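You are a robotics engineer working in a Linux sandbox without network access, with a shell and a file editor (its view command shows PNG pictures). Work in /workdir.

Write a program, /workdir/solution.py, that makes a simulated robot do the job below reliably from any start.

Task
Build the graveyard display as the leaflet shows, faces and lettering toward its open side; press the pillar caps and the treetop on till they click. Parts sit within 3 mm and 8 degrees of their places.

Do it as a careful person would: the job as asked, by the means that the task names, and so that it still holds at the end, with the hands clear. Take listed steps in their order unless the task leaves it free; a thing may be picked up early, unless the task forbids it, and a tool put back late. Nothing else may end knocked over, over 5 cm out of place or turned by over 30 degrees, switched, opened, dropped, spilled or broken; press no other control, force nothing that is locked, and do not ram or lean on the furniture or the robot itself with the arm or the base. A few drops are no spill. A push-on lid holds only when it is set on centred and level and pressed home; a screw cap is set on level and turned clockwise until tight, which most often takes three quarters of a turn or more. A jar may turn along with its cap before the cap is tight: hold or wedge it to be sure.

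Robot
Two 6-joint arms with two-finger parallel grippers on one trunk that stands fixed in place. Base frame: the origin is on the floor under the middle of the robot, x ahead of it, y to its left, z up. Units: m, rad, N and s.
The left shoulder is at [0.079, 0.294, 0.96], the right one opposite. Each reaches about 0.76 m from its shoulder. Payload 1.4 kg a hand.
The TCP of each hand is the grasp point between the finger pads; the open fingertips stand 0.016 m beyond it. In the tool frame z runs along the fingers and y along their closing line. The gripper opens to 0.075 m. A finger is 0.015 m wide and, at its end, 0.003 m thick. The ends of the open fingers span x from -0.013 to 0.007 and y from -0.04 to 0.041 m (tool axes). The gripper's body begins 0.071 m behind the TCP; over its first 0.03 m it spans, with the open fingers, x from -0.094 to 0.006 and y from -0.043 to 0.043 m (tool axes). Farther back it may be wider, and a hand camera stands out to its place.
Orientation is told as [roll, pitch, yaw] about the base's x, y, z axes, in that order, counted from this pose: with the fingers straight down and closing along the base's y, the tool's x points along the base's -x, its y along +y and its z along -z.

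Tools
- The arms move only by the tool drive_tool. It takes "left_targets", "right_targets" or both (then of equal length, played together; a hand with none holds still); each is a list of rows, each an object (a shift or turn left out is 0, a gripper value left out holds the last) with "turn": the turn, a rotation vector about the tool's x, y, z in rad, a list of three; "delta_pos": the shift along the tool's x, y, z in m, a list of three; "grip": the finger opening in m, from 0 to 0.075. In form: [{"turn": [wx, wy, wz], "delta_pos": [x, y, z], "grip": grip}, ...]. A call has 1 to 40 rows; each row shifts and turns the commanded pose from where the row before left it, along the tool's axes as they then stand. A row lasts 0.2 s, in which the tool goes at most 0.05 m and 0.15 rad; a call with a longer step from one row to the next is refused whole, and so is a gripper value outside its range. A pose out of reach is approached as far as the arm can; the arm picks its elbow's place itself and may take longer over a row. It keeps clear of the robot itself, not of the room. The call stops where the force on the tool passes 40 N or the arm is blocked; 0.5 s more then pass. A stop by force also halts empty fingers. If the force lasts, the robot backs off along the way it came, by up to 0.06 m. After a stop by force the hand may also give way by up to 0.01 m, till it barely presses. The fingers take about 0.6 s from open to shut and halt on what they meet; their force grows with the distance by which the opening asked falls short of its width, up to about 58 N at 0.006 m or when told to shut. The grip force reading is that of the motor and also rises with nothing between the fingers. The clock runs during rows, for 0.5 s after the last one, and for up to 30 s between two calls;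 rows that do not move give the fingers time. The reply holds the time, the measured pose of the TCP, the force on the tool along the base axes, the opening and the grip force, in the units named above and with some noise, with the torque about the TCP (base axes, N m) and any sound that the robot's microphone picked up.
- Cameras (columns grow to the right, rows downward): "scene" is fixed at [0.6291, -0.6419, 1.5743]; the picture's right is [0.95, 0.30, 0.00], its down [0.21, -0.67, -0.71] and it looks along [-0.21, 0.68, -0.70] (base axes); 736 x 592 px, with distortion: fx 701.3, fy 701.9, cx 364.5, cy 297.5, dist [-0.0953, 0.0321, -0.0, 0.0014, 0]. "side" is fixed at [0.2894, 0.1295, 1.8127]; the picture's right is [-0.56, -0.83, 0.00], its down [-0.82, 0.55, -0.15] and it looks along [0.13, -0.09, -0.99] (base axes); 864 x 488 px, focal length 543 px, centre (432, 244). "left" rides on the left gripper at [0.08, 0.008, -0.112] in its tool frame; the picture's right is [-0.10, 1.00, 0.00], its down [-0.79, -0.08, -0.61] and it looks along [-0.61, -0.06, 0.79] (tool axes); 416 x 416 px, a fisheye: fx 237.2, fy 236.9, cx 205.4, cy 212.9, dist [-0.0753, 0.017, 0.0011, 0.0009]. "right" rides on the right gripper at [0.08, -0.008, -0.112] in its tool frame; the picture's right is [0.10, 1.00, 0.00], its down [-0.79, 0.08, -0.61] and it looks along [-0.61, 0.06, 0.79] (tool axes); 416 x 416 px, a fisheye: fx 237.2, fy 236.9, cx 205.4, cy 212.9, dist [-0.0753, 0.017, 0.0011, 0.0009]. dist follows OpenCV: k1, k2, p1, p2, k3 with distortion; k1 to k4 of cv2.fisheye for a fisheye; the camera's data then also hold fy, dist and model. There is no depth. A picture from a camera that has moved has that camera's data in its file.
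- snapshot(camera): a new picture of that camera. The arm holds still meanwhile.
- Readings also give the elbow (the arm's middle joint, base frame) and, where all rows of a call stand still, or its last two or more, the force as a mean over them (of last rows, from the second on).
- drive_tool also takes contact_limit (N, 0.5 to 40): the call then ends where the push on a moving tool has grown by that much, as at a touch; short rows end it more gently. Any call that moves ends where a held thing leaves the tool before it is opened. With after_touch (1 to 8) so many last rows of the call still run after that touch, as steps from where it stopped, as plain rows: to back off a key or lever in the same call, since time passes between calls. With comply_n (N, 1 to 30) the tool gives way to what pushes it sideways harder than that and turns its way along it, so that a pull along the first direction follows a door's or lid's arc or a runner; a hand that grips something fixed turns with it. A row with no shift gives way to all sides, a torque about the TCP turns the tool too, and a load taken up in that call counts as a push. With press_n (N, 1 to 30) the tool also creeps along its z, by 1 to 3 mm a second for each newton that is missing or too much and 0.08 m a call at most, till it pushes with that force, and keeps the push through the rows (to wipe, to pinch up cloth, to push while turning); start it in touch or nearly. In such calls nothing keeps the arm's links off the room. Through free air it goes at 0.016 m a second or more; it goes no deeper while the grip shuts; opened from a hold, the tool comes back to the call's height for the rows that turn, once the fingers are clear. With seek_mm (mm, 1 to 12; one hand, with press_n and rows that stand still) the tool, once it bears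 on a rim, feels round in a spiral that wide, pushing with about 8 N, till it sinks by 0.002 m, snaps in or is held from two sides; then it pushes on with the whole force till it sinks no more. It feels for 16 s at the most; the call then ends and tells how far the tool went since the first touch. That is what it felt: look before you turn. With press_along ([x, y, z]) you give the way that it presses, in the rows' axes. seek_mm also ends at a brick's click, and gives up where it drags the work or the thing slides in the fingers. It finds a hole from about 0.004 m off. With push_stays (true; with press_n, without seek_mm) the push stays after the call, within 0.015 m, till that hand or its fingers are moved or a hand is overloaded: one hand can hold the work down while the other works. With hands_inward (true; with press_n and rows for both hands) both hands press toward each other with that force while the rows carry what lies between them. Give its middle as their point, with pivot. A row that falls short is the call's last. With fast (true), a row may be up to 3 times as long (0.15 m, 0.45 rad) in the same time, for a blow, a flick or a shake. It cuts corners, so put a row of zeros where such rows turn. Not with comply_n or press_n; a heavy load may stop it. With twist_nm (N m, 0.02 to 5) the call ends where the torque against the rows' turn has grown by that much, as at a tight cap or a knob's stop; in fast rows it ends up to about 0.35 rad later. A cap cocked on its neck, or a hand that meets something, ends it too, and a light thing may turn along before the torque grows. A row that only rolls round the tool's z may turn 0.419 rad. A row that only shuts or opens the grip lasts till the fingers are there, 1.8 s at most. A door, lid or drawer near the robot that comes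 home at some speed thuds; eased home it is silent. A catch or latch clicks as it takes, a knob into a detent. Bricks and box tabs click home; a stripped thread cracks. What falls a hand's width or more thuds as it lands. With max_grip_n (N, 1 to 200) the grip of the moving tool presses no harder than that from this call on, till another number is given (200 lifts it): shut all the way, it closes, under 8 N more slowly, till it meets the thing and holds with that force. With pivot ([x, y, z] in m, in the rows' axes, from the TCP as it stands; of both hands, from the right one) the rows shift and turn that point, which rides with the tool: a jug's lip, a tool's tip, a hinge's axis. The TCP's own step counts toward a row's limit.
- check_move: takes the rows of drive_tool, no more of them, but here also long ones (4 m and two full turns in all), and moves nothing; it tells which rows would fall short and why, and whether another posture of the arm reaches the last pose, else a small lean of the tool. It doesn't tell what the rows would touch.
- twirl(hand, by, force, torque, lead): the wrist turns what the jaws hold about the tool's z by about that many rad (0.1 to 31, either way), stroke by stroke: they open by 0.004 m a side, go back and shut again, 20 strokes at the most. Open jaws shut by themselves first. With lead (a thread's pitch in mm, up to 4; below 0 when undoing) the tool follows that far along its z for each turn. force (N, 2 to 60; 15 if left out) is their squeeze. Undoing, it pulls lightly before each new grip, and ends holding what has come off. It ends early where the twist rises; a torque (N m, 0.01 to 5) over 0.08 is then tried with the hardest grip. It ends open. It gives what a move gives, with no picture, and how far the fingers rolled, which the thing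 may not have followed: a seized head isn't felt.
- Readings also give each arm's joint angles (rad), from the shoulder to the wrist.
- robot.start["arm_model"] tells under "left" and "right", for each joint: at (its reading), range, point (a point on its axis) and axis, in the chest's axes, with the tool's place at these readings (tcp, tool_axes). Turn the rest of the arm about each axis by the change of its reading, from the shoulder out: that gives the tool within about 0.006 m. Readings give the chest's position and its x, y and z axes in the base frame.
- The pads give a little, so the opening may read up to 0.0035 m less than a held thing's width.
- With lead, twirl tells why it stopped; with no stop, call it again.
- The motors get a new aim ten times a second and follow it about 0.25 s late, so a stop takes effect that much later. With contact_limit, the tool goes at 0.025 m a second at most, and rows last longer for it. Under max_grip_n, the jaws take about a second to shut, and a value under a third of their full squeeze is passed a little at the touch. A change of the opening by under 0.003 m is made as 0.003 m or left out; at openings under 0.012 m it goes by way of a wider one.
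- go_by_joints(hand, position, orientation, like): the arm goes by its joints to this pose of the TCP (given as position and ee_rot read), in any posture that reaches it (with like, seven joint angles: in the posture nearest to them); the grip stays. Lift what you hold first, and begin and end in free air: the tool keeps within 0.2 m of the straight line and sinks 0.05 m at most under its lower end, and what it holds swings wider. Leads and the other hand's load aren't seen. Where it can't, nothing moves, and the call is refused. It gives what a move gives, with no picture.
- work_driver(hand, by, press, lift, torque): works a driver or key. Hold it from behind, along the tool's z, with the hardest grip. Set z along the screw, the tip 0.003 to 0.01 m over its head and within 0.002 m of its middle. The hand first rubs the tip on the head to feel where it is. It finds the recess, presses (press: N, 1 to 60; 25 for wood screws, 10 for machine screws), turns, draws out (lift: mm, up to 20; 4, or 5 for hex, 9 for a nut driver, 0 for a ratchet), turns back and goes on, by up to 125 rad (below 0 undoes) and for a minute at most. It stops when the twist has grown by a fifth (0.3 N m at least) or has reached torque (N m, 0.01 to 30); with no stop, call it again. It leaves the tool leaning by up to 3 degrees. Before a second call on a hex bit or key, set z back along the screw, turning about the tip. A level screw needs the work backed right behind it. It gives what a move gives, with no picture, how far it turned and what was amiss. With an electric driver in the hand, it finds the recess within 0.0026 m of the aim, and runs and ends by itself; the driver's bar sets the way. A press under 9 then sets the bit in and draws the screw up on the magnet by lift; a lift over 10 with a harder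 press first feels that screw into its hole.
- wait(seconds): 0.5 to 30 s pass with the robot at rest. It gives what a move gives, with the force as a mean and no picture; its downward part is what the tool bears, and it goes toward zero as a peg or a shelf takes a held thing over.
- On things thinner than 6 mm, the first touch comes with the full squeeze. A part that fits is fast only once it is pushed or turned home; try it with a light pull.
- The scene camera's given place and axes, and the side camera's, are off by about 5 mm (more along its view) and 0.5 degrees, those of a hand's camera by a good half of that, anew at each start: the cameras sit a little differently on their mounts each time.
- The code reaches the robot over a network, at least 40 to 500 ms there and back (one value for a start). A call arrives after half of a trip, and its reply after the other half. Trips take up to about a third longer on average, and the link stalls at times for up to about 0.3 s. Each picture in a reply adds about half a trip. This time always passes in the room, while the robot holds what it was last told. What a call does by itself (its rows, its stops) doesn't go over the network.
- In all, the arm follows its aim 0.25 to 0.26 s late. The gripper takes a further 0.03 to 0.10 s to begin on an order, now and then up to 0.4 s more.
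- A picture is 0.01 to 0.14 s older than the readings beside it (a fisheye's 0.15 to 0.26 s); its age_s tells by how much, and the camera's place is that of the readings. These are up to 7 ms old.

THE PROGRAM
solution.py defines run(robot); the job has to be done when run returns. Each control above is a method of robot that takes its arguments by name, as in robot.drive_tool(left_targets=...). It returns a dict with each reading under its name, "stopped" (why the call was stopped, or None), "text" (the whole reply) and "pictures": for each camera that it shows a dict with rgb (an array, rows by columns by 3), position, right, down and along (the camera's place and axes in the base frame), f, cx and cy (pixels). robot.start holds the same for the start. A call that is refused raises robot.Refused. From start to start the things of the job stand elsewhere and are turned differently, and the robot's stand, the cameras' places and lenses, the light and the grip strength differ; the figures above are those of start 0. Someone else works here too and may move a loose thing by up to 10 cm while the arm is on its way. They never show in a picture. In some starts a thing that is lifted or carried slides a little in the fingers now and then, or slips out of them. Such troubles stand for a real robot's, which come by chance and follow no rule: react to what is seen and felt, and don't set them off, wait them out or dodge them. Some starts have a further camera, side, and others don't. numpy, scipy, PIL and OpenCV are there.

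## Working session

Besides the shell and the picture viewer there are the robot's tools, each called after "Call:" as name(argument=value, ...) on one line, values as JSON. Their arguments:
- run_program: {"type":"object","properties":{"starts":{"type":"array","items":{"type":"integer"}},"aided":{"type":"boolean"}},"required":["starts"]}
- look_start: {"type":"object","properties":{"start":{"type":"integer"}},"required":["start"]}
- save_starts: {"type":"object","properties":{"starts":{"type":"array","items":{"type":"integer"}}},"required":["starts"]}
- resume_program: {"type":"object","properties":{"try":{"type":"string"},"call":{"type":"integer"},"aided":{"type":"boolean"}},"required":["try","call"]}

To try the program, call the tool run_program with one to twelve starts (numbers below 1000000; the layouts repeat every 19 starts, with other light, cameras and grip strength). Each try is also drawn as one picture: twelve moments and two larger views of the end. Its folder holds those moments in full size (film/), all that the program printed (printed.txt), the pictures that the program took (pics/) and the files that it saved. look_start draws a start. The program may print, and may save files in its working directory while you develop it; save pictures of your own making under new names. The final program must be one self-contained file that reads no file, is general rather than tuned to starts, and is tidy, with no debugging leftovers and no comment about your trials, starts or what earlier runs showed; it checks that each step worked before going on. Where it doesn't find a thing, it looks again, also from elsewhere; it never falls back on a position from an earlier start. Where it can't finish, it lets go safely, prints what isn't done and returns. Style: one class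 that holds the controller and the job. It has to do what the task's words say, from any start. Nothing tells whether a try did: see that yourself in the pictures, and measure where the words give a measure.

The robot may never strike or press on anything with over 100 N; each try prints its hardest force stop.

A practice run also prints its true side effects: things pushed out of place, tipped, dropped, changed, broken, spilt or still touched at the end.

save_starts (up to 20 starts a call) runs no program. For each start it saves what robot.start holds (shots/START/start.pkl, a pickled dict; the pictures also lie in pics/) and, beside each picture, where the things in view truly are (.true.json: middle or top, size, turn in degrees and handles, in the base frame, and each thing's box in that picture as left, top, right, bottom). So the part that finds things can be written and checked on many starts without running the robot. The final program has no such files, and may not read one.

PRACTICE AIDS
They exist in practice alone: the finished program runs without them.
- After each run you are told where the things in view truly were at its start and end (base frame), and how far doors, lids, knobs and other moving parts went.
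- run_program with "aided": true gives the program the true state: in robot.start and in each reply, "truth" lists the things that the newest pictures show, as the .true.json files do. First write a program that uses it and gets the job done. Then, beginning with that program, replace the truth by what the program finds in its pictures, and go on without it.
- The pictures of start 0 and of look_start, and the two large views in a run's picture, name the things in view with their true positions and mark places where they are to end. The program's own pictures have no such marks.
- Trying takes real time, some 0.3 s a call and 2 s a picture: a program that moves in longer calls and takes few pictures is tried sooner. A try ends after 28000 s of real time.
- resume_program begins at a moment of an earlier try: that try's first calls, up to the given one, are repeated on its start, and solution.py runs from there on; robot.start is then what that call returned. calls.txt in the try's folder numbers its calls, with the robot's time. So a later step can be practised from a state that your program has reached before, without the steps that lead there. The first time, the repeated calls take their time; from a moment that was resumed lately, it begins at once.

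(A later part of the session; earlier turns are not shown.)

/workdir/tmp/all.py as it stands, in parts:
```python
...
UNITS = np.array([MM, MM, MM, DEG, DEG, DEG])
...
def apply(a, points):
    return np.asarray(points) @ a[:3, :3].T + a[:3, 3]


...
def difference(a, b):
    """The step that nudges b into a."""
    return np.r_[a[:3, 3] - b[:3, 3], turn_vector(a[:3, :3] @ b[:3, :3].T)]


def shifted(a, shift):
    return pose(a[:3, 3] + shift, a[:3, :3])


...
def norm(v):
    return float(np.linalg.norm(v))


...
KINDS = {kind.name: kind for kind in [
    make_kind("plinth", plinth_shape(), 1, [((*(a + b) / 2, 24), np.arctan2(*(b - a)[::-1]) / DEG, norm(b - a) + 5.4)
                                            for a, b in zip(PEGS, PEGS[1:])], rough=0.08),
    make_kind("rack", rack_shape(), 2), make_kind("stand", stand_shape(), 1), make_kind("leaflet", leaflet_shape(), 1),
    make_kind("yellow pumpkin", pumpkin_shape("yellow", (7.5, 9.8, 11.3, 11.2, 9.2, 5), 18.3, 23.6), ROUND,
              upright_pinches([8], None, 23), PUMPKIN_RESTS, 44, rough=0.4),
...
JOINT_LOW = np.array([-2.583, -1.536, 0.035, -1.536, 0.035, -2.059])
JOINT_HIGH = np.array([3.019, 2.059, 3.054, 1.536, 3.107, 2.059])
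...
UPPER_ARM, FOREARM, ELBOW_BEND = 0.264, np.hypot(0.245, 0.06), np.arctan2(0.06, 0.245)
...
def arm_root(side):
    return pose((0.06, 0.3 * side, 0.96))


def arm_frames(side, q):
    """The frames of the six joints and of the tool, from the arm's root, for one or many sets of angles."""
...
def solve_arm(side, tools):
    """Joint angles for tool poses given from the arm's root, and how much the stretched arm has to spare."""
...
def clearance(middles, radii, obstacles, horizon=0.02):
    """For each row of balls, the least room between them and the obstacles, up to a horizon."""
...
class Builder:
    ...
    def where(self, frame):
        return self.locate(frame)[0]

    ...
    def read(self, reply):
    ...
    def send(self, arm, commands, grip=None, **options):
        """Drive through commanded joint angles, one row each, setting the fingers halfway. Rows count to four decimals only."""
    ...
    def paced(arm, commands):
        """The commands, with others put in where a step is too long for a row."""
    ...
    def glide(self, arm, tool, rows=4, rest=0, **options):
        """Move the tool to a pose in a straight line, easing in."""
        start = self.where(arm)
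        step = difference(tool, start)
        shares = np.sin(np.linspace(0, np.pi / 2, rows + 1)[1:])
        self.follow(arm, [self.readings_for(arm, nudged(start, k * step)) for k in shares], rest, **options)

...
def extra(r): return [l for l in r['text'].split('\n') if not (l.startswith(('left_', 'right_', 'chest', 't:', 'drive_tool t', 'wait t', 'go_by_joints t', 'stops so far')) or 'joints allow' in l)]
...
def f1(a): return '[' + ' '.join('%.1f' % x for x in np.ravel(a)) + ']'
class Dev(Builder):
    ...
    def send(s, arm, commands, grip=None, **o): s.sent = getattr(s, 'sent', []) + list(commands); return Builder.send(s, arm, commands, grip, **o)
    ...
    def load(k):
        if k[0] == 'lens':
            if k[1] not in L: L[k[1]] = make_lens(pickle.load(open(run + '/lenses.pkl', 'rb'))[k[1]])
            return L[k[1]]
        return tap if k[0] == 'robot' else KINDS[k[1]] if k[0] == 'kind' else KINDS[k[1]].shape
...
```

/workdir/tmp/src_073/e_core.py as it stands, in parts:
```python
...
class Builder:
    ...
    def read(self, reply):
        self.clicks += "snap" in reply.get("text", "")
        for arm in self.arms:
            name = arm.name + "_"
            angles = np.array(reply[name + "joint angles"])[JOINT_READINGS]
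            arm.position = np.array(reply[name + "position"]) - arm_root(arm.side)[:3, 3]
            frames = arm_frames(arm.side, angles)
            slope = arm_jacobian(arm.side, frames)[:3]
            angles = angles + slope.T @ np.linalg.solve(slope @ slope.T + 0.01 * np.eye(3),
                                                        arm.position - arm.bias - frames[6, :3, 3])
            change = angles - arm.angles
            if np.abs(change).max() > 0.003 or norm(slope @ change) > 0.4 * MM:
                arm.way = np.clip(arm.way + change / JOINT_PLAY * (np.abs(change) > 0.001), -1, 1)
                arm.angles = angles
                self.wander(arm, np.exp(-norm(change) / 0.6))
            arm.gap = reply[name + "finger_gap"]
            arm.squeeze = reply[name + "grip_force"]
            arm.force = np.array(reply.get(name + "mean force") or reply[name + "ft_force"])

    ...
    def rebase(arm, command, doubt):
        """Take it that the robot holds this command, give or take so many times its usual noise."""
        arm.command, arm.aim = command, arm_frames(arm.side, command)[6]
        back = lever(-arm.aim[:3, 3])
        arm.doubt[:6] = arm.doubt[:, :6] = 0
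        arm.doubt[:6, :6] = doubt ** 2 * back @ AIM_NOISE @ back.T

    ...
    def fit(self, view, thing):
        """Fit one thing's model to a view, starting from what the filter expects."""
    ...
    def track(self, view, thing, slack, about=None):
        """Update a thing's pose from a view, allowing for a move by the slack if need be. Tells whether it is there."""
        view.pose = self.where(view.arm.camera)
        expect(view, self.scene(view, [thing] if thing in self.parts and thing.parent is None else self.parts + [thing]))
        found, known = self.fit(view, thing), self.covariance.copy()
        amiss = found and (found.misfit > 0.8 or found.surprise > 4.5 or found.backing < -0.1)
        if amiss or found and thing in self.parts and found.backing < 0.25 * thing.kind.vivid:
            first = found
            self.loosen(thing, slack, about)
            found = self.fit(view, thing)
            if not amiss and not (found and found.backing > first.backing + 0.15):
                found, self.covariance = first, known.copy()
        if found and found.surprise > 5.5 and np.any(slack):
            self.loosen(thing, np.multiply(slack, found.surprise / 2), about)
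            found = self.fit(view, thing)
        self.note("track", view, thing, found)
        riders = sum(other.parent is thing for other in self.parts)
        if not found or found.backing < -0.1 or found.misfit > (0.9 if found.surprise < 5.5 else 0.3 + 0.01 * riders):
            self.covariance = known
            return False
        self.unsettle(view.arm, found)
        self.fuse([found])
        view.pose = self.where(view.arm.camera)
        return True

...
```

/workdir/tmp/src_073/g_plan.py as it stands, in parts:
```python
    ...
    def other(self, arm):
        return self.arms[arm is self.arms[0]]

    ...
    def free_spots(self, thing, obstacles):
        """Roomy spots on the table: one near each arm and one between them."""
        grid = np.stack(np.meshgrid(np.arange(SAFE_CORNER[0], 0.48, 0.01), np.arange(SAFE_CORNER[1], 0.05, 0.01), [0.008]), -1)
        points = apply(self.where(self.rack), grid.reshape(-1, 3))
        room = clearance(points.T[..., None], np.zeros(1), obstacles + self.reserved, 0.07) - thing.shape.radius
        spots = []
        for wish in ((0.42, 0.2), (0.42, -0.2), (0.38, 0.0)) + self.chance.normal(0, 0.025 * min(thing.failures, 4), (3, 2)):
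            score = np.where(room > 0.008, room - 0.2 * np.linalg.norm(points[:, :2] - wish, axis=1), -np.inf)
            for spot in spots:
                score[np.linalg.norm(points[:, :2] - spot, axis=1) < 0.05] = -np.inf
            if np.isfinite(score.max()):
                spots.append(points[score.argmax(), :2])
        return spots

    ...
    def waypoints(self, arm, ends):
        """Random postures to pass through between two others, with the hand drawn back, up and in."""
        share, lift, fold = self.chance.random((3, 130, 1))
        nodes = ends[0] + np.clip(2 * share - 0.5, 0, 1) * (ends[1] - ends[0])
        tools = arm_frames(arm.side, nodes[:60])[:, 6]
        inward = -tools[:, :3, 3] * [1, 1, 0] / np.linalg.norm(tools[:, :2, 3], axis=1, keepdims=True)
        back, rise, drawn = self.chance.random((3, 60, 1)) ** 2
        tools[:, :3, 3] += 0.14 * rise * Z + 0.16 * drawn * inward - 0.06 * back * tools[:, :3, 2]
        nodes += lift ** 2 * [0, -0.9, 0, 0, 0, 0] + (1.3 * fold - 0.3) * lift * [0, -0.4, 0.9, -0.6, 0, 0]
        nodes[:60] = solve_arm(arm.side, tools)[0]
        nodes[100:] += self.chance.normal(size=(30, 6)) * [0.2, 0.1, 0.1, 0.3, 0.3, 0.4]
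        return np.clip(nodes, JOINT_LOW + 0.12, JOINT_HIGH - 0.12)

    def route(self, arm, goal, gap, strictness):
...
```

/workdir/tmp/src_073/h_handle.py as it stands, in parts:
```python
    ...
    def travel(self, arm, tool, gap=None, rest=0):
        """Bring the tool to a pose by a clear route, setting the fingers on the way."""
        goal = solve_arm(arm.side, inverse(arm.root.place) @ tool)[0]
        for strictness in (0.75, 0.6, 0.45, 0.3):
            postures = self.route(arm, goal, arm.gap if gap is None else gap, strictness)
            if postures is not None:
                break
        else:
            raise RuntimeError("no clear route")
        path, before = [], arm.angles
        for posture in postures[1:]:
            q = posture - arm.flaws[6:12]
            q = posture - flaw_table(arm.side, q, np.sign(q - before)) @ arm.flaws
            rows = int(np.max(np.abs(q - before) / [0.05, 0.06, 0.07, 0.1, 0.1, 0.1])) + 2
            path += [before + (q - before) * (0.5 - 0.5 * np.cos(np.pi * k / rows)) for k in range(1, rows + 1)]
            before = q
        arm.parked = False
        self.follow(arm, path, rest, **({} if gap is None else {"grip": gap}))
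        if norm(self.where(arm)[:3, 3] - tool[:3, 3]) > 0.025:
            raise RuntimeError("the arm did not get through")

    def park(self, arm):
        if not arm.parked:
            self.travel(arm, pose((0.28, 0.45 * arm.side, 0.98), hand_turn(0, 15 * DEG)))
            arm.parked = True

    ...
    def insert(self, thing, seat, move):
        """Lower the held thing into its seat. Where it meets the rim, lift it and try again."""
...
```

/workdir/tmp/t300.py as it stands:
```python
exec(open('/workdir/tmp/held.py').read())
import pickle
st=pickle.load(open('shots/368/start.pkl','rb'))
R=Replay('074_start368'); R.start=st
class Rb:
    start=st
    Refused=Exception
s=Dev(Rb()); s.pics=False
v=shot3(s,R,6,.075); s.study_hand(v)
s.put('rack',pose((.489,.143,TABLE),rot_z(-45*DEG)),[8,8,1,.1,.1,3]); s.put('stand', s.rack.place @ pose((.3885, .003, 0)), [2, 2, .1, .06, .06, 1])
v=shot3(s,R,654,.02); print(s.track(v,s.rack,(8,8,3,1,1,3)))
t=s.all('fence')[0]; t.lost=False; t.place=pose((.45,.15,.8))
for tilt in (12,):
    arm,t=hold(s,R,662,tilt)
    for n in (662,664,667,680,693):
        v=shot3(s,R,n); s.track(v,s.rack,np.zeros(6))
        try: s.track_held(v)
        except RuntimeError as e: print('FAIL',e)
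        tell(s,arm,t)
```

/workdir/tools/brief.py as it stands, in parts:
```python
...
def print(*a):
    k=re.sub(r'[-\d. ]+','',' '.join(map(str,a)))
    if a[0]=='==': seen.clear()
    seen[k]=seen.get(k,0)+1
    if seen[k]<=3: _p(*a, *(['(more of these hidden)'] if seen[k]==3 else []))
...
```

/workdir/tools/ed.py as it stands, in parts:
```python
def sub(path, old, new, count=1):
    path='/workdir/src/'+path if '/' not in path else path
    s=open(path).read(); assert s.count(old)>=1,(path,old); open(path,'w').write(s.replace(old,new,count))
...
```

View /workdir/tmp/a.png

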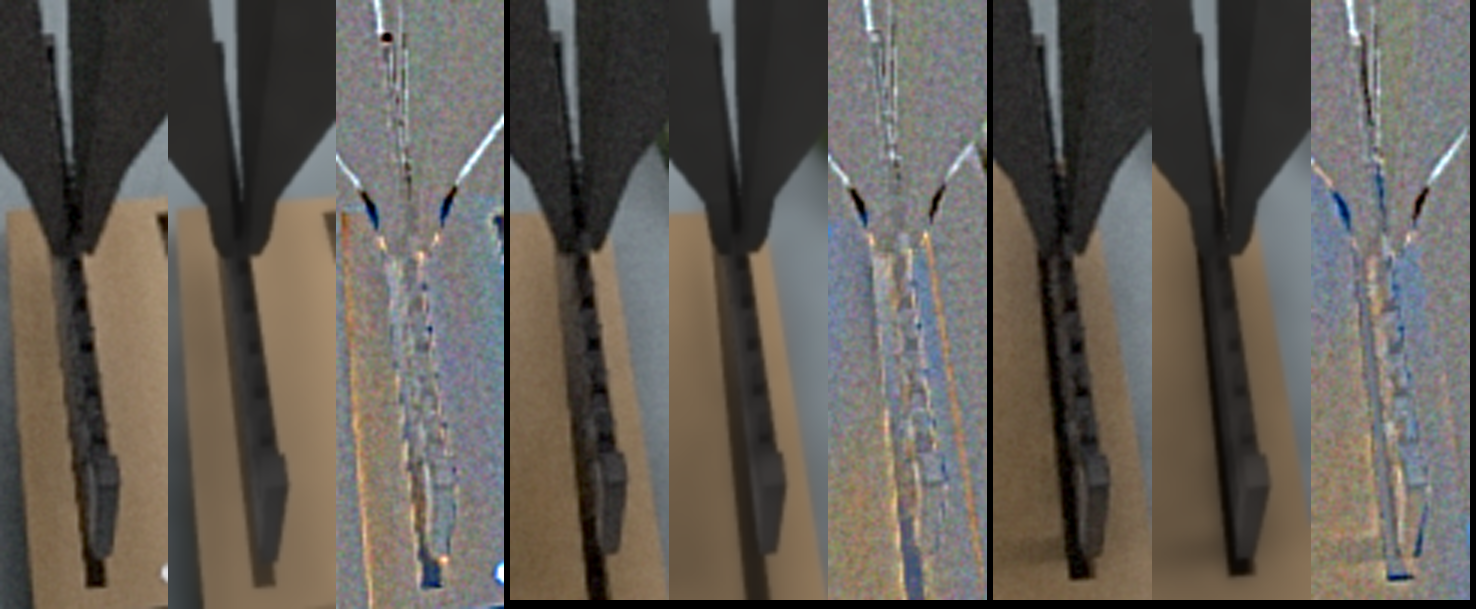

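```bash
cd /workdir; grep -n "def clearance" -A28 src/d_grasps.py; cat > tmp/t302.py <<'E'
exec(open('/workdir/tools/off.py').read())
print({k:round(v.shape.radius,4) for k,v in KINDS.items()})
E
python tmp/t302.py; cat tools/dry.py; ls runs | grep -E "fixed|end" | tr '\n' ' '
```

```text
51:def clearance(middles, radii, obstacles, horizon=0.02):
52-    """For each row of balls, the least room between them and the obstacles, up to a horizon."""
53-    room = np.full(middles.shape[1], horizon)
54-    low, high = (middles - radii).min(2), (middles + radii).max(2)
55-    for obstacle in obstacles:
56-        reach = horizon + obstacle.margin
57-        start, end = obstacle.lows.min(0)[:, None] - reach, obstacle.highs.max(0)[:, None] + reach
58-        rows = np.flatnonzero(np.all((high > start) & (low < end), 0))
59-        if not len(rows):
60-            continue
61-        near = middles[:, rows]
62-        row, ball = np.nonzero(np.all((near + radii > start[..., None]) & (near - radii < end[..., None]), 0))
63-        points = near[:, row, ball]
64-        gaps = np.full(len(row), reach)
65-        for part, start, end in zip(obstacle.solids, obstacle.lows, obstacle.highs):
66-            boxed = np.maximum(start[:, None] - points, points - end[:, None]).max(0) - radii[ball]
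67-            close = np.flatnonzero(boxed < gaps)
68-            outside = (part.normals @ points[:, close] - part.offsets[:, None]).max(0) - radii[ball[close]]
69-            gaps[close] = np.minimum(gaps[close], np.maximum(outside, boxed[close]))
70-        np.minimum.at(room, rows[row], gaps - obstacle.margin)
71-    return room
72-
73-
74-# ---------------------------------------------------------------- grasps
75-
76-PAD_SPOTS = np.array([(-0.5, 0, 10.5), (-2, 0, 4), (0.3, 0, 13.5)]) * MM
77-PAD_EDGE = np.array([4.5, 0, 11]) * MM
78-OPENING = 9 * MM
79-WIDE = 75 * MM
{'plinth': 0.1196, 'rack': 0.0896, 'stand': 0.0808, 'leaflet': 0.261, 'yellow pumpkin': 0.0199, 'orange pumpkin': 0.0253, 'mound': 0.0239, 'cross': 0.0322, 'headstone': 0.0316, 'doll': 0.0321, 'ghost': 0.0256, 'trunk': 0.0371, 'pillar': 0.0346, 'fence': 0.0663, 'cap': 0.0198, 'treetop': 0.0367}
exec(open('/workdir/tools/off.py').read())
os.chdir('/workdir/tmp/out')
class Dry(Dev):
    quiet=True
    def follow(s,arm,path,rest=0,free=True,**o):
        arm.angles=arm.command=path[-1]; s.robot.n+=1
        if o.get('grip') is not None: arm.gap=o['grip']
        return {'stopped':None}
    def send(s,arm,commands,grip=None,**o):
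        if grip is not None: arm.gap=grip if grip>.003 or not s.width else s.width; arm.gap=arm.gap if grip else s.width; arm.squeeze=20
    width=0
    def pinch(s,thing,move):
        s.width=move.width
        try: Builder.pinch(s,thing,move)
        finally: s.width=0
    def draw_out(s,*a): pass
    def snapshot(s,arm): return None
    def track(s,*a): return True
    def track_held(s,*a): pass
    def screened(s,*a): return False
    def watch_plinth(s,v): return True
    def notice_gaps(s,v): pass
    def inspect(s,t):
        if t.signs[36]>t.signs[0]+.3 and t.kind.name=='headstone': t.place=t.place@FACE_SPINS[36]
        t.faced=True
    def audit(s): pass
    def size_up(s,t): t.sized=True
    def search(s,t): t.searches+=1
    def keep(s,tag): pass
    def click(s,*a): return True
    def insert(s,thing,seat,move):
        arm=move.arm; goal=s.seat_pose(seat)@pose(rotation=s.seat_pose(seat)[:3,:3].T@(move.tool@inverse(move.held))[:3,:3])@inverse(thing.place)
        s.travel(arm,shifted(goal,Z*(seat.depth+HOVER))); s.check_room(arm,goal,move.width,[thing]); s.glide(arm,goal); thing.fast=seat.kind.name=='cap'
    def note(s,what,*a):
        if what=='trouble':
            s.log.append((str(a[0]) if type(a[0]) is RuntimeError else __import__('traceback').format_exc(-3))+':'+(s.busy.kind.name if s.busy else ''))
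            if len(s.log)>s.stop: raise KeyboardInterrupt
        if what=='plan': s.costs.append((a[1],a[2].cost))
        if what in('plan','trouble','drag','handle','fork') and not s.quiet: Dev.note(s,what,*a)
def dry(run,n=None,quiet=True,stop=8,go=True):
    fs=sorted(glob.glob(f'/workdir/runs/{run}/state_*.pkl')); f=[x for x in fs if int(x[-8:-4])>=25][0] if n is None else [x for x in fs if int(x[-8:-4])<=n][-1]
    s=restored(Dry,NoRobot(),f); s.quiet,s.log,s.costs,s.stop,s.surveyed=quiet,[],[],stop,True
    for a in s.arms:
        if 'fixed' in run: a.angles=a.command=s.readings_for(a,pose((0.28,0.45*a.side,0.98),hand_turn(0,15*DEG))); a.parked=True
    for t in s.things: t.failures=0 if n is None else t.failures; t.setbacks=0
    if not go: return s
    t0=time.process_time()
    try: s.build()
    except KeyboardInterrupt: print('gave up at',next(x.name for x in SEATS if not s.done(x)))
    print(run,'moves',len(s.costs),'drags',s.drags,'cpu %.0f'%(time.process_time()-t0),dict(Counter(s.log)),[(n,round(float(c))) for n,c in s.costs if c>4],flush=True)
    return s
RUNS={k:f'fixed{k}' for k in range(19)}
def why(s,t,st=None,top=6):
    g=grasp_table(t.kind); st=st or s.source_station(t,g); obs=s.obstacles([t]); names=['beam','furn']+[x.kind.name for x in s.things if x is not t and not x.lost]
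    print(t.kind.name,f1(st.place[:3,3]*1e3),'up',f1(st.place[2,:3]),'yaw %.0f'%(yaw_of(st.place)/DEG),'hopeful',np.isfinite(st.costs).sum((1,2)))
    for i,arm in enumerate(s.arms):
        I=np.argwhere(np.isfinite(st.costs[i])); I=I[s.chance.permutation(len(I))[:400]]; rows=[]
        for f,v in I:
            T=st.place@g.tools[f,v]; P,strain=s.strain(arm,approaches(T[None],st.rise)[:,0]); rows.append((s.room_for(arm,P,g.openings[f,v],obs).min()-9*np.isinf(strain.max()),f,v,T,P,strain))
        rows.sort(key=lambda r:-r[0]); seen=set()
        for r,f,v,T,P,strain in rows:
            k=(round(lean_of(T),1),round(np.arctan2(T[1,2],T[0,2]),1))
            if k in seen or len(seen)>=top: continue
            seen.add(k); own=s.room_for(arm,P,g.openings[f,v],[])
            print('  ',arm.name,'tilt %.0f bear %.0f z%.0f'%(180-lean_of(T)/DEG,np.arctan2(T[1,2],T[0,2])/DEG,apply(g.held[f,v],g.spots[f])[2]*1e3),'strain %.1f %.1f'%(strain[0],strain.max()),'tab %.1f'%(own.min()*1e3),[(n,round(float(q.min())*1e3),int(q.argmin())) for n,o in zip(names,obs) for q in [s.room_for(arm,P,g.openings[f,v],[o])] if q.min()<min(own.min()-1e-4,.003)][:3])
def route_why(s,arm,goal,gap):
    other=s.other(arm); names=['beam','furn']+[x.kind.name for x in s.things if x is not arm.held and not x.lost]+['other']
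    obs=s.obstacles([arm.held])+[s.arm_obstacle(other,s.posture(other),other.gap,0.03)]; load=apply(arm.held.place,arm.held.kind.points) if arm.held else None
    for nm,q in (('start',s.posture(arm)),('goal',goal)):
        T=arm.root.place@arm_frames(arm.side,q)[6]; own=s.room_for(arm,q[None],gap,[],False,load,.03)[0]
        print('   ',arm.name,nm,f1(T[:3,3]*1e3),'tilt %.0f'%(180-lean_of(T)/DEG),q.round(2),'held' if arm.held else '','gap %.0f own %.0f'%(gap*1e3,own*1e3),[(n,round(float(r)*1e3)) for n,o in zip(names,obs) for r in s.room_for(arm,q[None],gap,[o],False,load,.03) if r<min(own,.02)-1e-4])
def _route(s,arm,goal,gap,strictness):
    r=Builder.route(s,arm,goal,gap,strictness)
    if r is None and strictness<.31 and len(s.log)<2: route_why(s,arm,goal,gap)
    return r
Dry.route=_route
if __name__=='__main__' and 'dry.py' in sys.argv[0]:
    for k in [int(x) for x in sys.argv[1:] if x!='v'] or RUNS: dry(RUNS[k],quiet='v' not in sys.argv)
end0 end1 end10 end11 end12 end13 end14 end15 end16 end17 end18 end2 end3 end4 end5 end6 end7 end8 end9 fixed fixed0 fixed1 fixed10 fixed11 fixed12 fixed13 fixed14 fixed15 fixed16 fixed17 fixed18 fixed2 fixed3 fixed4 fixed5 fixed6 fixed7 fixed8 fixed9 
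```

```bash
cd /workdir; cat tools/ed.py tools/mk.sh tmp/main.py; PYTHONPATH=tools python - <<'E'
from ed import *
sub('src/g_plan.py','''        room = clearance(points.T[..., None], np.zeros(1), obstacles + self.reserved, 0.07) - thing.shape.radius
''','''        radius = thing.shape.radius
        room = clearance(points.T[..., None], np.zeros(1), obstacles + self.reserved, max(0.07, radius + 0.03)) - radius
''')
sub('src/g_plan.py','''        return np.clip(nodes, JOINT_LOW + 0.12, JOINT_HIGH - 0.12)
''','''        nodes[:, 2] = np.maximum(nodes[:, 2], ELBOW_BEND + 0.3)
        return np.clip(nodes, JOINT_LOW + 0.12, JOINT_HIGH - 0.12)
''')
sub('src/e_core.py','''            arm.gap = reply[name + "finger_gap"]
''','''            arm.overstretched, arm.orientation = angles[2] < ELBOW_BEND + 0.02, reply[name + "ee_rot"]
            arm.gap = reply[name + "finger_gap"]
''')
sub('src/h_handle.py','''        """Bring the tool to a pose by a clear route, setting the fingers on the way."""
''','''        """Bring the tool to a pose by a clear route, setting the fingers on the way."""
        if arm.overstretched:
            self.mend_elbow(arm)
''')
sub('src/h_handle.py','''    def park(self, arm):
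''','''    def mend_elbow(self, arm):
        """Bring back an elbow that has passed through the stretched arm to its other side."""
        shift = 0.012 * Z - 0.025 * arm.position * [1, 1, 0]
        like = np.insert(solve_arm(arm.side, shifted(arm_frames(arm.side, arm.angles)[6], shift))[0], 2, 0)
        self.read(self.robot.go_by_joints(hand=arm.name, position=apply(arm_root(arm.side), arm.position + shift).tolist(),
                                          orientation=list(arm.orientation), like=like.tolist()))
        self.rebase(arm, arm.angles, 12)

    def park(self, arm):
''')
sub('src/e_core.py','''        found, known = self.fit(view, thing), self.covariance.copy()
        amiss = found and (found.misfit > 0.8 or found.surprise > 4.5 or found.backing < -0.1)
        if amiss or found and thing in self.parts and found.backing < 0.25 * thing.kind.vivid:
            first = found
''','''        found = first = self.fit(view, thing)
        known = self.covariance.copy()
        amiss = found and (found.misfit > 0.8 or found.surprise > 4.5 or found.backing < -0.1)
        if amiss or found and thing in self.parts and found.backing < 0.25 * thing.kind.vivid:
''')
sub('src/e_core.py','''        riders = sum(other.parent is thing for other in self.parts)
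''','''        if thing is view.arm.held and first and first.misfit < 0.6 and (not found or found.misfit > first.misfit + 0.12):
            self.covariance = known
            return True
        riders = sum(other.parent is thing for other in self.parts)
''')
sub('src/e_core.py','''        """Update a thing's pose from a view, allowing for a move by the slack if need be. Tells whether it is there."""
''','''        """Update a thing's pose from a view, allowing for a move by the slack if need be. Tells whether it is there.

        A held thing keeps its pose if the slack only leads the fit astray."""
''')
E
python tmp/t300.py; grep -n "" runs/074_start370/calls.txt | sed -n 410,420p
```

```text
def sub(path, old, new, count=1):
    path='/workdir/src/'+path if '/' not in path else path
    s=open(path).read(); assert s.count(old)>=1,(path,old); open(path,'w').write(s.replace(old,new,count))
def between(path,a,b,new):
    path='/workdir/src/'+path if '/' not in path else path
    s=open(path).read(); i=s.index(a); j=s.index(b,i+1) if b else len(s); open(path,'w').write(s[:i]+new+s[j:])
#!/bin/bash
cd /workdir; (echo "import os; os.environ['OPENBLAS_NUM_THREADS']='1'"; cat src/[a-y]_*.py tools/dev.py $1) > /workdir/solution.py; python -m pyflakes solution.py 2>/dev/null | grep -i undefined; python -c "import ast;ast.parse(open('/workdir/solution.py').read())"
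def run(robot):
    import traceback
    s=begin(robot); s.pics=False
    try: s.build()
    except BaseException: print(traceback.format_exc(-3))
    s.say('END t',s.robot.t,'cpu %.0f'%time.process_time(),'real %.0f'%(time.time()-T0),'mem',resource.getrusage(0).ru_maxrss//1000)
    print('\n'*3000)
654   rack q0.17 s0.8 b0.85 
True
662   rack q0.16 s1.6 b0.83 
662   swing 0 0 0.00
662   fence q0.28 s0.8 b1.00  held [7.6 0.0 48.6]
   -> in-plane 11.1 pinch in fence [-0.2 0.0 39.3] sd [1.6 0.3 1.9 0.3 2.2 0.2]
664   rack q0.14 s1.5 b0.66 
664   swing 0 0 0.00
664   fence q0.28 s2.1 b1.00  held [6.9 0.2 49.1]
   -> in-plane 10.3 pinch in fence [-0.4 0.0 39.3] sd [1.4 0.3 1.9 0.2 2.0 0.2]
667   rack q0.18 s4.0 b0.57 
667   swing 0 0 0.00
667   fence q0.86 s6.3 b1.00  held [6.1 0.0 49.2]
   -> in-plane 10.3 pinch in fence [-0.4 0.0 39.3] sd [1.4 0.3 1.9 0.2 2.1 0.2]
680   rack q0.16 s2.0 b0.41 
680   swing -20 -20 461.51
680   fence q0.26 s0.7 b1.00  held [-8.9 0.1 48.7]
   -> in-plane -10.9 pinch in fence [-1.4 -0.0 38.9] sd [1.0 0.3 2.2 0.2 2.1 0.2]
693   rack q0.26 s3.3 b0.62 
693   swing 40 40 945.51
693   fence q0.33 s4.1 b1.00  held [19.9 -0.0 42.5]
   -> in-plane 36.4 pinch in fence [8.4 -0.2 31.3] sd [3.2 0.3 2.2 0.2 3.3 0.2]
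410:410 893.4 s drive_tool
411:411 895.2 s drive_tool
412:412 897.0 s drive_tool
413:413 898.7 s drive_tool
414:414 901.0 s drive_tool
415:415 901.2 s snapshot
416:416 906.6 s drive_tool
417:417 916.1 s drive_tool
418:418 926.1 s drive_tool
419:419 933.2 s drive_tool
420:420 939.4 s drive_tool
```

```bash
cd /workdir; cat > tmp/e50.py <<'E'
def run(robot):
    import traceback
    s=Dev(robot); s.pics=False
    try:
        for arm in s.arms:
            print(arm.name, arm.angles.round(3), arm.overstretched, arm.position, arm.gap)
            if arm.overstretched:
                s.mend_elbow(arm); print('after', arm.angles.round(3), arm.overstretched, arm.position, arm.gap, arm.force)
                T=s.where(arm); s.glide(arm, shifted(T, Z*0.02-0.1*arm.position*[1,1,0]), 6, 2); print('glide', arm.angles.round(3), f1(difference(s.where(arm), shifted(T, Z*0.02-0.1*arm.position*[1,1,0]))/UNITS))
                s.park(arm); print('parked', arm.angles.round(3), arm.gap)
    except BaseException: print(traceback.format_exc(-3))
    open('out.txt','w').write('x')
E
tools/mk.sh tmp/e50.py
```

```text
(no output)
```

Call:
resume_program(try="074_start370", call=416)

```text
start 370: the program crashed; ended at 907 s after 0 calls; force stops 0; side effects: yard pillar is still touched; picture: runs/077_start370/film.png
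truly, at the start (base frame, m): display plinth middle [0.615, 0.004, 0.753], turned -85.0 degrees; stone pillar middle [0.442, 0.208, 0.772], turned 154.0 degrees; stone pillar middle [0.534, 0.183, 0.772], turned 24.0 degrees; stone pillar middle [0.804, 0.235, 0.772], turned 28.0 degrees; stone pillar middle [0.491, 0.225, 0.772], turned -103.0 degrees; fence panel middle [0.685, 0.205, 0.766], turned -90.0 degrees; fence panel middle [0.647, 0.205, 0.766], turned -90.0 degrees; fence panel middle [0.609, 0.205, 0.766], turned -90.0 degrees; headstone middle [0.492, 0.065, 0.767], turned -175.0 degrees; stone cross middle [0.65, -0.191, 0.773], turned -90.0 degrees; tree trunk middle [0.65, -0.245, 0.78], turned -90.0 degrees; moss mound middle [0.531, -0.196, 0.753], turned -41.0 degrees; orange model pumpkin middle [0.438, -0.261, 0.755], turned -95.0 degrees; yellow model pumpkin middle [0.439, -0.032, 0.752], turned -13.0 degrees; model ghost middle [0.493, -0.012, 0.76], turned 170.0 degrees; tiny doll middle [0.569, -0.251, 0.762], turned -30.0 degrees
truly, at the end (base frame, m): display plinth middle [0.486, 0.01, 0.753], turned -84.0 degrees; stone pillar middle [0.546, 0.085, 0.776], turned -174.0 degrees; stone pillar middle [0.411, 0.07, 0.776], turned 7.0 degrees; stone pillar middle [0.819, 0.27, 0.931], turned 39.0 degrees; stone pillar middle [0.561, -0.05, 0.776], turned -83.0 degrees; fence panel middle [0.685, 0.205, 0.766], turned -90.0 degrees; fence panel middle [0.647, 0.205, 0.766], turned -90.0 degrees; fence panel middle [0.609, 0.205, 0.766], turned -90.0 degrees; headstone middle [0.525, 0.01, 0.771], turned -83.0 degrees; stone cross middle [0.529, -0.028, 0.773], turned -84.0 degrees; tree trunk middle [0.518, 0.05, 0.779], turned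 -53.0 degrees; moss mound middle [0.491, 0.006, 0.757], turned 97.0 degrees; orange model pumpkin middle [0.485, -0.031, 0.771], turned 108.0 degrees; yellow model pumpkin middle [0.44, 0.041, 0.768], turned 158.0 degrees; model ghost middle [0.48, 0.048, 0.776], turned -84.0 degrees; tiny doll middle [0.439, -0.002, 0.778], turned -83.0 degrees
Traceback (most recent call last):
  File "solution.py", line 3325, in run
    s=Dev(robot); s.pics=False
  File "solution.py", line 3235, in __init__
    def __init__(s, robot): Builder.__init__(s, Tap(robot))
                            ~~~~~~~~~~~~~~~~^^^^^^^^^^^^^^^
  File "solution.py", line 1264, in __init__
    self.arms = [self.add_arm("left", 1), self.add_arm("right", -1)]
                 ~~~~~~~~~~~~^^^^^^^^^^^
  File "solution.py", line 1289, in add_arm
    lens=make_lens(start["pictures"][name]), table=None)
                   ~~~~~~~~~~~~~~~~~^^^^^^
KeyError: 'left'
```

```bash
cd /workdir; sed -i 's|    s=Dev(robot); s.pics=False|    robot.start["pictures"]=pickle.load(open("/workdir/shots/368/start.pkl","rb"))["pictures"]; s=Dev(robot); s.pics=False|' tmp/e50.py; tools/mk.sh tmp/e50.py
```

```text
(no output)
```

Call:
resume_program(try="074_start370", call=416)

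```text
start 370: the program ran to its end; ended at 919 s after 4 calls; force stops 0; side effects: yard pillar is still touched; picture: runs/078_start370/film.png
truly, at the start (base frame, m): display plinth middle [0.615, 0.004, 0.753], turned -85.0 degrees; stone pillar middle [0.442, 0.208, 0.772], turned 154.0 degrees; stone pillar middle [0.534, 0.183, 0.772], turned 24.0 degrees; stone pillar middle [0.804, 0.235, 0.772], turned 28.0 degrees; stone pillar middle [0.491, 0.225, 0.772], turned -103.0 degrees; fence panel middle [0.685, 0.205, 0.766], turned -90.0 degrees; fence panel middle [0.647, 0.205, 0.766], turned -90.0 degrees; fence panel middle [0.609, 0.205, 0.766], turned -90.0 degrees; headstone middle [0.492, 0.065, 0.767], turned -175.0 degrees; stone cross middle [0.65, -0.191, 0.773], turned -90.0 degrees; tree trunk middle [0.65, -0.245, 0.78], turned -90.0 degrees; moss mound middle [0.531, -0.196, 0.753], turned -41.0 degrees; orange model pumpkin middle [0.438, -0.261, 0.755], turned -95.0 degrees; yellow model pumpkin middle [0.439, -0.032, 0.752], turned -13.0 degrees; model ghost middle [0.493, -0.012, 0.76], turned 170.0 degrees; tiny doll middle [0.569, -0.251, 0.762], turned -30.0 degrees
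truly, at the end (base frame, m): display plinth middle [0.486, 0.01, 0.753], turned -84.0 degrees; stone pillar middle [0.546, 0.085, 0.776], turned -174.0 degrees; stone pillar middle [0.411, 0.07, 0.776], turned 7.0 degrees; stone pillar middle [0.511, 0.545, 0.975], turned 67.0 degrees; stone pillar middle [0.561, -0.05, 0.776], turned -83.0 degrees; fence panel middle [0.685, 0.205, 0.766], turned -90.0 degrees; fence panel middle [0.647, 0.205, 0.766], turned -90.0 degrees; fence panel middle [0.609, 0.205, 0.766], turned -90.0 degrees; headstone middle [0.525, 0.01, 0.771], turned -83.0 degrees; stone cross middle [0.529, -0.028, 0.773], turned -84.0 degrees; tree trunk middle [0.518, 0.05, 0.779], turned -53.0 degrees; moss mound middle [0.491, 0.006, 0.757], turned 97.0 degrees; orange model pumpkin middle [0.485, -0.031, 0.771], turned 108.0 degrees; yellow model pumpkin middle [0.44, 0.041, 0.768], turned 158.0 degrees; model ghost middle [0.48, 0.048, 0.776], turned -84.0 degrees; tiny doll middle [0.439, -0.002, 0.778], turned -83.0 degrees
left [ 0.06  1.47  0.06  0.27  1.52 -0.35] True [ 0.75 -0.04  0.  ] 0.0245
after [ 0.06  1.45  0.03  0.34  1.52 -0.34] True [ 0.74 -0.04  0.02] 0.0245 [ 0.2  0.5 -0.1]
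2   ! stopped in row 8 (left hand): the arm was blocked; the commanded pose is now the measured one ['stopped in row 8 (left hand): the arm was blocked; the commanded pose is now the measured one']
glide [ 0.06  1.45  0.03  0.39  1.52 -0.34] [68.3 -3.6 -28.6 0.2 2.7 0.0]
4   ! stopped in row 28 (left hand): the arm was blocked; the commanded pose is now the measured one ['stopped in row 28 (left hand): the arm was blocked; the commanded pose is now the measured one']
Traceback (most recent call last):
  File "solution.py", line 3332, in run
    s.park(arm); print('parked', arm.angles.round(3), arm.gap)
    ~~~~~~^^^^^
  File "solution.py", line 2507, in park
    self.travel(arm, pose((0.28, 0.45 * arm.side, 0.98), hand_turn(0, 15 * DEG)))
    ~~~~~~~~~~~^^^^^^^^^^^^^^^^^^^^^^^^^^^^^^^^^^^^^^^^^^^^^^^^^^^^^^^^^^^^^^^^^^
  File "solution.py", line 2495, in travel
    raise RuntimeError("the arm did not get through")
RuntimeError: the arm did not get through
```

```bash
cd /workdir; cat > tmp/e50.py <<'E'
def run(robot):
    import traceback
    robot.start["pictures"]=pickle.load(open("/workdir/shots/368/start.pkl","rb"))["pictures"]; s=Dev(robot); s.pics=False
    arm=s.arms[0]
    for up,back in ((0.012,0.025),(0.012,0.05),(0.02,0.1)):
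        try:
            shift = up * Z - back * arm.position * [1, 1, 0]
            like = np.insert(solve_arm(arm.side, shifted(arm_frames(arm.side, arm.angles)[6], shift))[0], 2, 0)
            print('like', like.tolist(), 'pos', apply(arm_root(arm.side), arm.position + shift).tolist(), arm.orientation)
            r=robot.go_by_joints(hand=arm.name, position=apply(arm_root(arm.side), arm.position + shift).tolist(), orientation=list(arm.orientation), like=like.tolist())
            print([l for l in r['text'].split('\n') if not l.startswith(('right','chest'))]); s.read(r)
            if not arm.overstretched: break
        except BaseException: print(traceback.format_exc(-1))
E
tools/mk.sh tmp/e50.py
```

```text
(no output)
```

Call:
resume_program(try="074_start370", call=416)

```text
start 370: the program ran to its end; ended at 910 s after 3 calls; force stops 0; side effects: yard pillar is still touched; picture: runs/079_start370/film.png
truly, at the start (base frame, m): display plinth middle [0.615, 0.004, 0.753], turned -85.0 degrees; stone pillar middle [0.442, 0.208, 0.772], turned 154.0 degrees; stone pillar middle [0.534, 0.183, 0.772], turned 24.0 degrees; stone pillar middle [0.804, 0.235, 0.772], turned 28.0 degrees; stone pillar middle [0.491, 0.225, 0.772], turned -103.0 degrees; fence panel middle [0.685, 0.205, 0.766], turned -90.0 degrees; fence panel middle [0.647, 0.205, 0.766], turned -90.0 degrees; fence panel middle [0.609, 0.205, 0.766], turned -90.0 degrees; headstone middle [0.492, 0.065, 0.767], turned -175.0 degrees; stone cross middle [0.65, -0.191, 0.773], turned -90.0 degrees; tree trunk middle [0.65, -0.245, 0.78], turned -90.0 degrees; moss mound middle [0.531, -0.196, 0.753], turned -41.0 degrees; orange model pumpkin middle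 [0.438, -0.261, 0.755], turned -95.0 degrees; yellow model pumpkin middle [0.439, -0.032, 0.752], turned -13.0 degrees; model ghost middle [0.493, -0.012, 0.76], turned 170.0 degrees; tiny doll middle [0.569, -0.251, 0.762], turned -30.0 degrees
truly, at the end (base frame, m): display plinth middle [0.486, 0.01, 0.753], turned -84.0 degrees; stone pillar middle [0.546, 0.085, 0.776], turned -174.0 degrees; stone pillar middle [0.411, 0.07, 0.776], turned 7.0 degrees; stone pillar middle [0.787, 0.271, 0.94], turned 38.0 degrees; stone pillar middle [0.561, -0.05, 0.776], turned -83.0 degrees; fence panel middle [0.685, 0.205, 0.766], turned -90.0 degrees; fence panel middle [0.647, 0.205, 0.766], turned -90.0 degrees; fence panel middle [0.609, 0.205, 0.766], turned -90.0 degrees; headstone middle [0.525, 0.01, 0.771], turned -83.0 degrees; stone cross middle [0.529, -0.028, 0.773], turned -84.0 degrees; tree trunk middle [0.518, 0.05, 0.779], turned -53.0 degrees; moss mound middle [0.491, 0.006, 0.757], turned 97.0 degrees; orange model pumpkin middle [0.485, -0.031, 0.771], turned 108.0 degrees; yellow model pumpkin middle [0.44, 0.041, 0.768], turned 158.0 degrees; model ghost middle [0.48, 0.048, 0.776], turned -84.0 degrees; tiny doll middle [0.439, -0.002, 0.778], turned -83.0 degrees
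like [0.06288611066765419, 1.088087676753851, 0.0, 0.768939827680031, -0.05883123656313605, 1.5224349625351212, -0.3459150245836998] pos [0.7900799999999999, 0.26090250000000004, 0.9763000000000001] [0.958, -1.169, -1.11]
['t: 908.2', 'left_position: [0.804, 0.2599, 0.987]', 'left_ee_rot: [0.972, -1.175, -1.122]', 'left_ft_force: [0.7, 0.5, 0.7]', 'left_ft_torque: [0.0, 0.03, 0.0]', 'left_finger_gap: 0.0245', 'left_grip_force: 58.6', 'left_joint angles: [0.063, 1.44, 0.0, 0.024, 0.326, 1.52, -0.344]', 'left_elbow: [0.341, 0.2821, 0.9941]']
like [0.06301649940772575, 0.9255955370945197, 0.0, 0.9915421739411598, -0.1262550446200743, 1.5207049726585475, -0.3438797095092085] pos [0.7667999999999999, 0.261905, 0.999] [0.972, -1.175, -1.122]
['t: 909.2', 'left_position: [0.7944, 0.2607, 0.9695]', 'left_ee_rot: [0.792, -1.126, -0.958]', 'left_ft_force: [-0.5, 0.4, -0.7]', 'left_ft_torque: [-0.01, -0.03, 0.0]', 'left_finger_gap: 0.0245', 'left_grip_force: 59.2', 'left_joint angles: [0.063, 1.435, 0.0, 0.026, 0.417, 1.52, -0.344]', 'left_elbow: [0.341, 0.2821, 0.996]']
like [0.06343496125546207, 0.7414676073156424, 0.0, 1.2793486563185115, -0.14141551300312805, 1.5214143590725846, -0.34359924624164284] pos [0.72096, 0.26463, 0.9895] [0.792, -1.126, -0.958]
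['t: 910.3', 'left_position: [0.7809, 0.2614, 0.9738]', 'left_ee_rot: [0.674, -1.079, -0.854]', 'left_ft_force: [-1.5, -0.1, -1.2]', 'left_ft_torque: [0.02, 0.0, 0.0]', 'left_finger_gap: 0.0245', 'left_grip_force: 58.1', 'left_joint angles: [0.063, 1.396, 0.0, 0.026, 0.527, 1.52, -0.344]', 'left_elbow: [0.3389, 0.2828, 1.0059]']
```

```bash
cd /workdir; cat > tmp/e50.py <<'E'
def run(robot):
    import traceback
    robot.start["pictures"]=pickle.load(open("/workdir/shots/368/start.pkl","rb"))["pictures"]; s=Dev(robot); s.pics=False
    arm=s.arms[0]
    def tell(w): print(w, ' '.join('%.3f'%x for x in arm.angles), f1(arm.position*1e3))
    try:
        for beyond in (0.0, 0.003, 0.008, 0.015, 0.03):
            s.rebase(arm, arm.angles, 3)
            fr=arm_frames(arm.side, arm.angles); out=fr[3,:3,3]-fr[1,:3,3]; span=norm(out); out/=span; local=fr[6,:3,:3].T@out; short=UPPER_ARM+FOREARM-span
            r=robot.drive_tool(left_targets=[{'delta_pos':(local*(short+beyond)/3).tolist()}]*3+[{}]*3); s.read(r); tell('out %.3f'%beyond); print('   ',extra(r))
            r=robot.drive_tool(left_targets=[{'delta_pos':(-local*0.003).tolist()}]*6+[{}]*2); s.read(r); tell('   back'); print('   ',extra(r))
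            if not arm.overstretched: break
    except BaseException: print(traceback.format_exc(-1))
E
tools/mk.sh tmp/e50.py
```

```text
(no output)
```

Call:
resume_program(try="074_start370", call=416)

```text
start 370: the program ran to its end; ended at 925 s after 10 calls; force stops 0; side effects: yard pillar is still touched; picture: runs/080_start370/film.png
truly, at the start (base frame, m): display plinth middle [0.615, 0.004, 0.753], turned -85.0 degrees; stone pillar middle [0.442, 0.208, 0.772], turned 154.0 degrees; stone pillar middle [0.534, 0.183, 0.772], turned 24.0 degrees; stone pillar middle [0.804, 0.235, 0.772], turned 28.0 degrees; stone pillar middle [0.491, 0.225, 0.772], turned -103.0 degrees; fence panel middle [0.685, 0.205, 0.766], turned -90.0 degrees; fence panel middle [0.647, 0.205, 0.766], turned -90.0 degrees; fence panel middle [0.609, 0.205, 0.766], turned -90.0 degrees; headstone middle [0.492, 0.065, 0.767], turned -175.0 degrees; stone cross middle [0.65, -0.191, 0.773], turned -90.0 degrees; tree trunk middle [0.65, -0.245, 0.78], turned -90.0 degrees; moss mound middle [0.531, -0.196, 0.753], turned -41.0 degrees; orange model pumpkin middle [0.438, -0.261, 0.755], turned -95.0 degrees; yellow model pumpkin middle [0.439, -0.032, 0.752], turned -13.0 degrees; model ghost middle [0.493, -0.012, 0.76], turned 170.0 degrees; tiny doll middle [0.569, -0.251, 0.762], turned -30.0 degrees
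truly, at the end (base frame, m): display plinth middle [0.486, 0.01, 0.753], turned -84.0 degrees; stone pillar middle [0.546, 0.085, 0.776], turned -174.0 degrees; stone pillar middle [0.411, 0.07, 0.776], turned 7.0 degrees; stone pillar middle [0.818, 0.265, 0.961], turned 40.0 degrees; stone pillar middle [0.561, -0.05, 0.776], turned -83.0 degrees; fence panel middle [0.685, 0.205, 0.766], turned -90.0 degrees; fence panel middle [0.647, 0.205, 0.766], turned -90.0 degrees; fence panel middle [0.609, 0.205, 0.766], turned -90.0 degrees; headstone middle [0.525, 0.01, 0.771], turned -83.0 degrees; stone cross middle [0.529, -0.028, 0.773], turned -84.0 degrees; tree trunk middle [0.518, 0.05, 0.779], turned -53.0 degrees; moss mound middle [0.491, 0.006, 0.757], turned 97.0 degrees; orange model pumpkin middle [0.485, -0.031, 0.771], turned 108.0 degrees; yellow model pumpkin middle [0.44, 0.041, 0.768], turned 158.0 degrees; model ghost middle [0.48, 0.048, 0.776], turned -84.0 degrees; tiny doll middle [0.439, -0.002, 0.778], turned -83.0 degrees
out 0.000 0.067 1.464 0.061 0.271 1.525 -0.346 [748.8 -42.9 4.5]
    []
   back 0.067 1.465 0.042 0.286 1.525 -0.346 [747.8 -42.8 9.6]
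    ['left hand out of reach, approached as far as the arm can: row 2 (row 2: joint 3 at its end (1 is at the shoulder); short by 0.005 m and 0.0 rad)']
out 0.003 0.068 1.436 0.122 0.257 1.525 -0.346 [748.4 -43.5 0.5]
    ['left hand out of reach, approached as far as the arm can: row 3 (row 3: the arm is stretched; short by 0.004 m and 0.0 rad)']
   back 0.069 1.452 0.026 0.302 1.527 -0.346 [746.4 -43.7 23.3]
    []
out 0.008 0.069 1.452 0.026 0.302 1.527 -0.346 [746.4 -43.9 23.3]
    []
   back 0.069 1.452 0.026 0.302 1.527 -0.346 [746.4 -44.0 23.3]
    []
out 0.015 0.069 1.453 0.024 0.302 1.527 -0.346 [746.4 -44.1 23.3]
    []
   back 0.069 1.453 0.024 0.302 1.527 -0.346 [746.4 -44.2 23.3]
    []
out 0.030 0.070 1.421 0.152 0.243 1.527 -0.346 [748.6 -44.6 0.5]
    ['left hand out of reach, approached as far as the arm can: row 3 (row 3: the arm is stretched; short by 0.008 m and 0.0 rad)']
   back 0.070 1.442 0.024 0.296 1.529 -0.346 [746.4 -44.5 32.6]
    []
```

```bash
cd /workdir; cat > tmp/e50.py <<'E'
def run(robot):
    import traceback
    robot.start["pictures"]=pickle.load(open("/workdir/shots/368/start.pkl","rb"))["pictures"]; s=Dev(robot); s.pics=False
    arm=s.arms[0]
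    def tell(w): print(w, ' '.join('%.3f'%x for x in arm.angles), f1(arm.position*1e3))
    try:
        for back in (0.2,0.4):
            shift = - back * arm.position * [1, 1, 0]
            like = np.insert(solve_arm(arm.side, shifted(arm_frames(arm.side, arm.angles)[6], shift))[0], 2, 0)
            r=robot.go_by_joints(hand=arm.name, position=apply(arm_root(arm.side), arm.position + shift).tolist(), orientation=list(arm.orientation), like=like.tolist())
            s.read(r); tell('joints %.2f t %s'%(back,r['t'])); print(extra(r), like.round(2))
            if not arm.overstretched: return
    except BaseException: print(traceback.format_exc(-1))
E
tools/mk.sh tmp/e50.py
```

```text
(no output)
```

Call:
resume_program(try="074_start370", call=416)

```text
start 370: the program ran to its end; ended at 910 s after 2 calls; force stops 0; side effects: yard pillar is still touched; picture: runs/081_start370/film.png
truly, at the start (base frame, m): display plinth middle [0.615, 0.004, 0.753], turned -85.0 degrees; stone pillar middle [0.442, 0.208, 0.772], turned 154.0 degrees; stone pillar middle [0.534, 0.183, 0.772], turned 24.0 degrees; stone pillar middle [0.804, 0.235, 0.772], turned 28.0 degrees; stone pillar middle [0.491, 0.225, 0.772], turned -103.0 degrees; fence panel middle [0.685, 0.205, 0.766], turned -90.0 degrees; fence panel middle [0.647, 0.205, 0.766], turned -90.0 degrees; fence panel middle [0.609, 0.205, 0.766], turned -90.0 degrees; headstone middle [0.492, 0.065, 0.767], turned -175.0 degrees; stone cross middle [0.65, -0.191, 0.773], turned -90.0 degrees; tree trunk middle [0.65, -0.245, 0.78], turned -90.0 degrees; moss mound middle [0.531, -0.196, 0.753], turned -41.0 degrees; orange model pumpkin middle [0.438, -0.261, 0.755], turned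 -95.0 degrees; yellow model pumpkin middle [0.439, -0.032, 0.752], turned -13.0 degrees; model ghost middle [0.493, -0.012, 0.76], turned 170.0 degrees; tiny doll middle [0.569, -0.251, 0.762], turned -30.0 degrees
truly, at the end (base frame, m): display plinth middle [0.486, 0.01, 0.753], turned -84.0 degrees; stone pillar middle [0.546, 0.085, 0.776], turned -174.0 degrees; stone pillar middle [0.411, 0.07, 0.776], turned 7.0 degrees; stone pillar middle [0.814, 0.27, 0.958], turned 39.0 degrees; stone pillar middle [0.561, -0.05, 0.776], turned -83.0 degrees; fence panel middle [0.685, 0.205, 0.766], turned -90.0 degrees; fence panel middle [0.647, 0.205, 0.766], turned -90.0 degrees; fence panel middle [0.609, 0.205, 0.766], turned -90.0 degrees; headstone middle [0.525, 0.01, 0.771], turned -83.0 degrees; stone cross middle [0.529, -0.028, 0.773], turned -84.0 degrees; tree trunk middle [0.518, 0.05, 0.779], turned -53.0 degrees; moss mound middle [0.491, 0.006, 0.757], turned 97.0 degrees; orange model pumpkin middle [0.485, -0.031, 0.771], turned 108.0 degrees; yellow model pumpkin middle [0.44, 0.041, 0.768], turned 158.0 degrees; model ghost middle [0.48, 0.048, 0.776], turned -84.0 degrees; tiny doll middle [0.439, -0.002, 0.778], turned -83.0 degrees
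joints 0.20 t 908.8 0.064 1.436 0.024 0.328 1.522 -0.346 [743.7 -40.6 29.8]
[] [ 0.07  0.54  0.    1.79 -0.54  1.53 -0.35]
joints 0.40 t 910.2 0.064 1.436 0.024 0.328 1.522 -0.346 [743.7 -40.7 29.8]
[] [ 0.07 -0.03  0.    2.44 -0.62  1.53 -0.34]
```

```bash
cd /workdir; cat > tmp/e50.py <<'E'
def run(robot):
    import traceback
    robot.start["pictures"]=pickle.load(open("/workdir/shots/368/start.pkl","rb"))["pictures"]; s=Dev(robot); s.pics=False
    arm=s.arms[0]
    def tell(w): print(w, ' '.join('%.3f'%x for x in arm.angles), f1(arm.position*1e3))
    try:
        for up,rows in ((0.15,4),(0.25,6),(0.25,3),(0.35,6)):
            s.rebase(arm, arm.angles, 3); q0=arm.angles.copy()
            bend=ELBOW_BEND-q0[2]
            q1=q0+[0,-up-bend/2,bend,up-bend/2,0,0]
            s.send(arm, s.paced(arm,np.linspace(q0,q1,6)[1:])+[q1]*3); tell('up %.2f'%up)
            q2=q1+[0,0,2*up,-2*up,0,0]
            s.send(arm, s.paced(arm,np.linspace(q1,q2,rows+1)[1:])); tell('   down')
            if not arm.overstretched: return
    except BaseException: print(traceback.format_exc(-1))
E
tools/mk.sh tmp/e50.py
```

```text
(no output)
```

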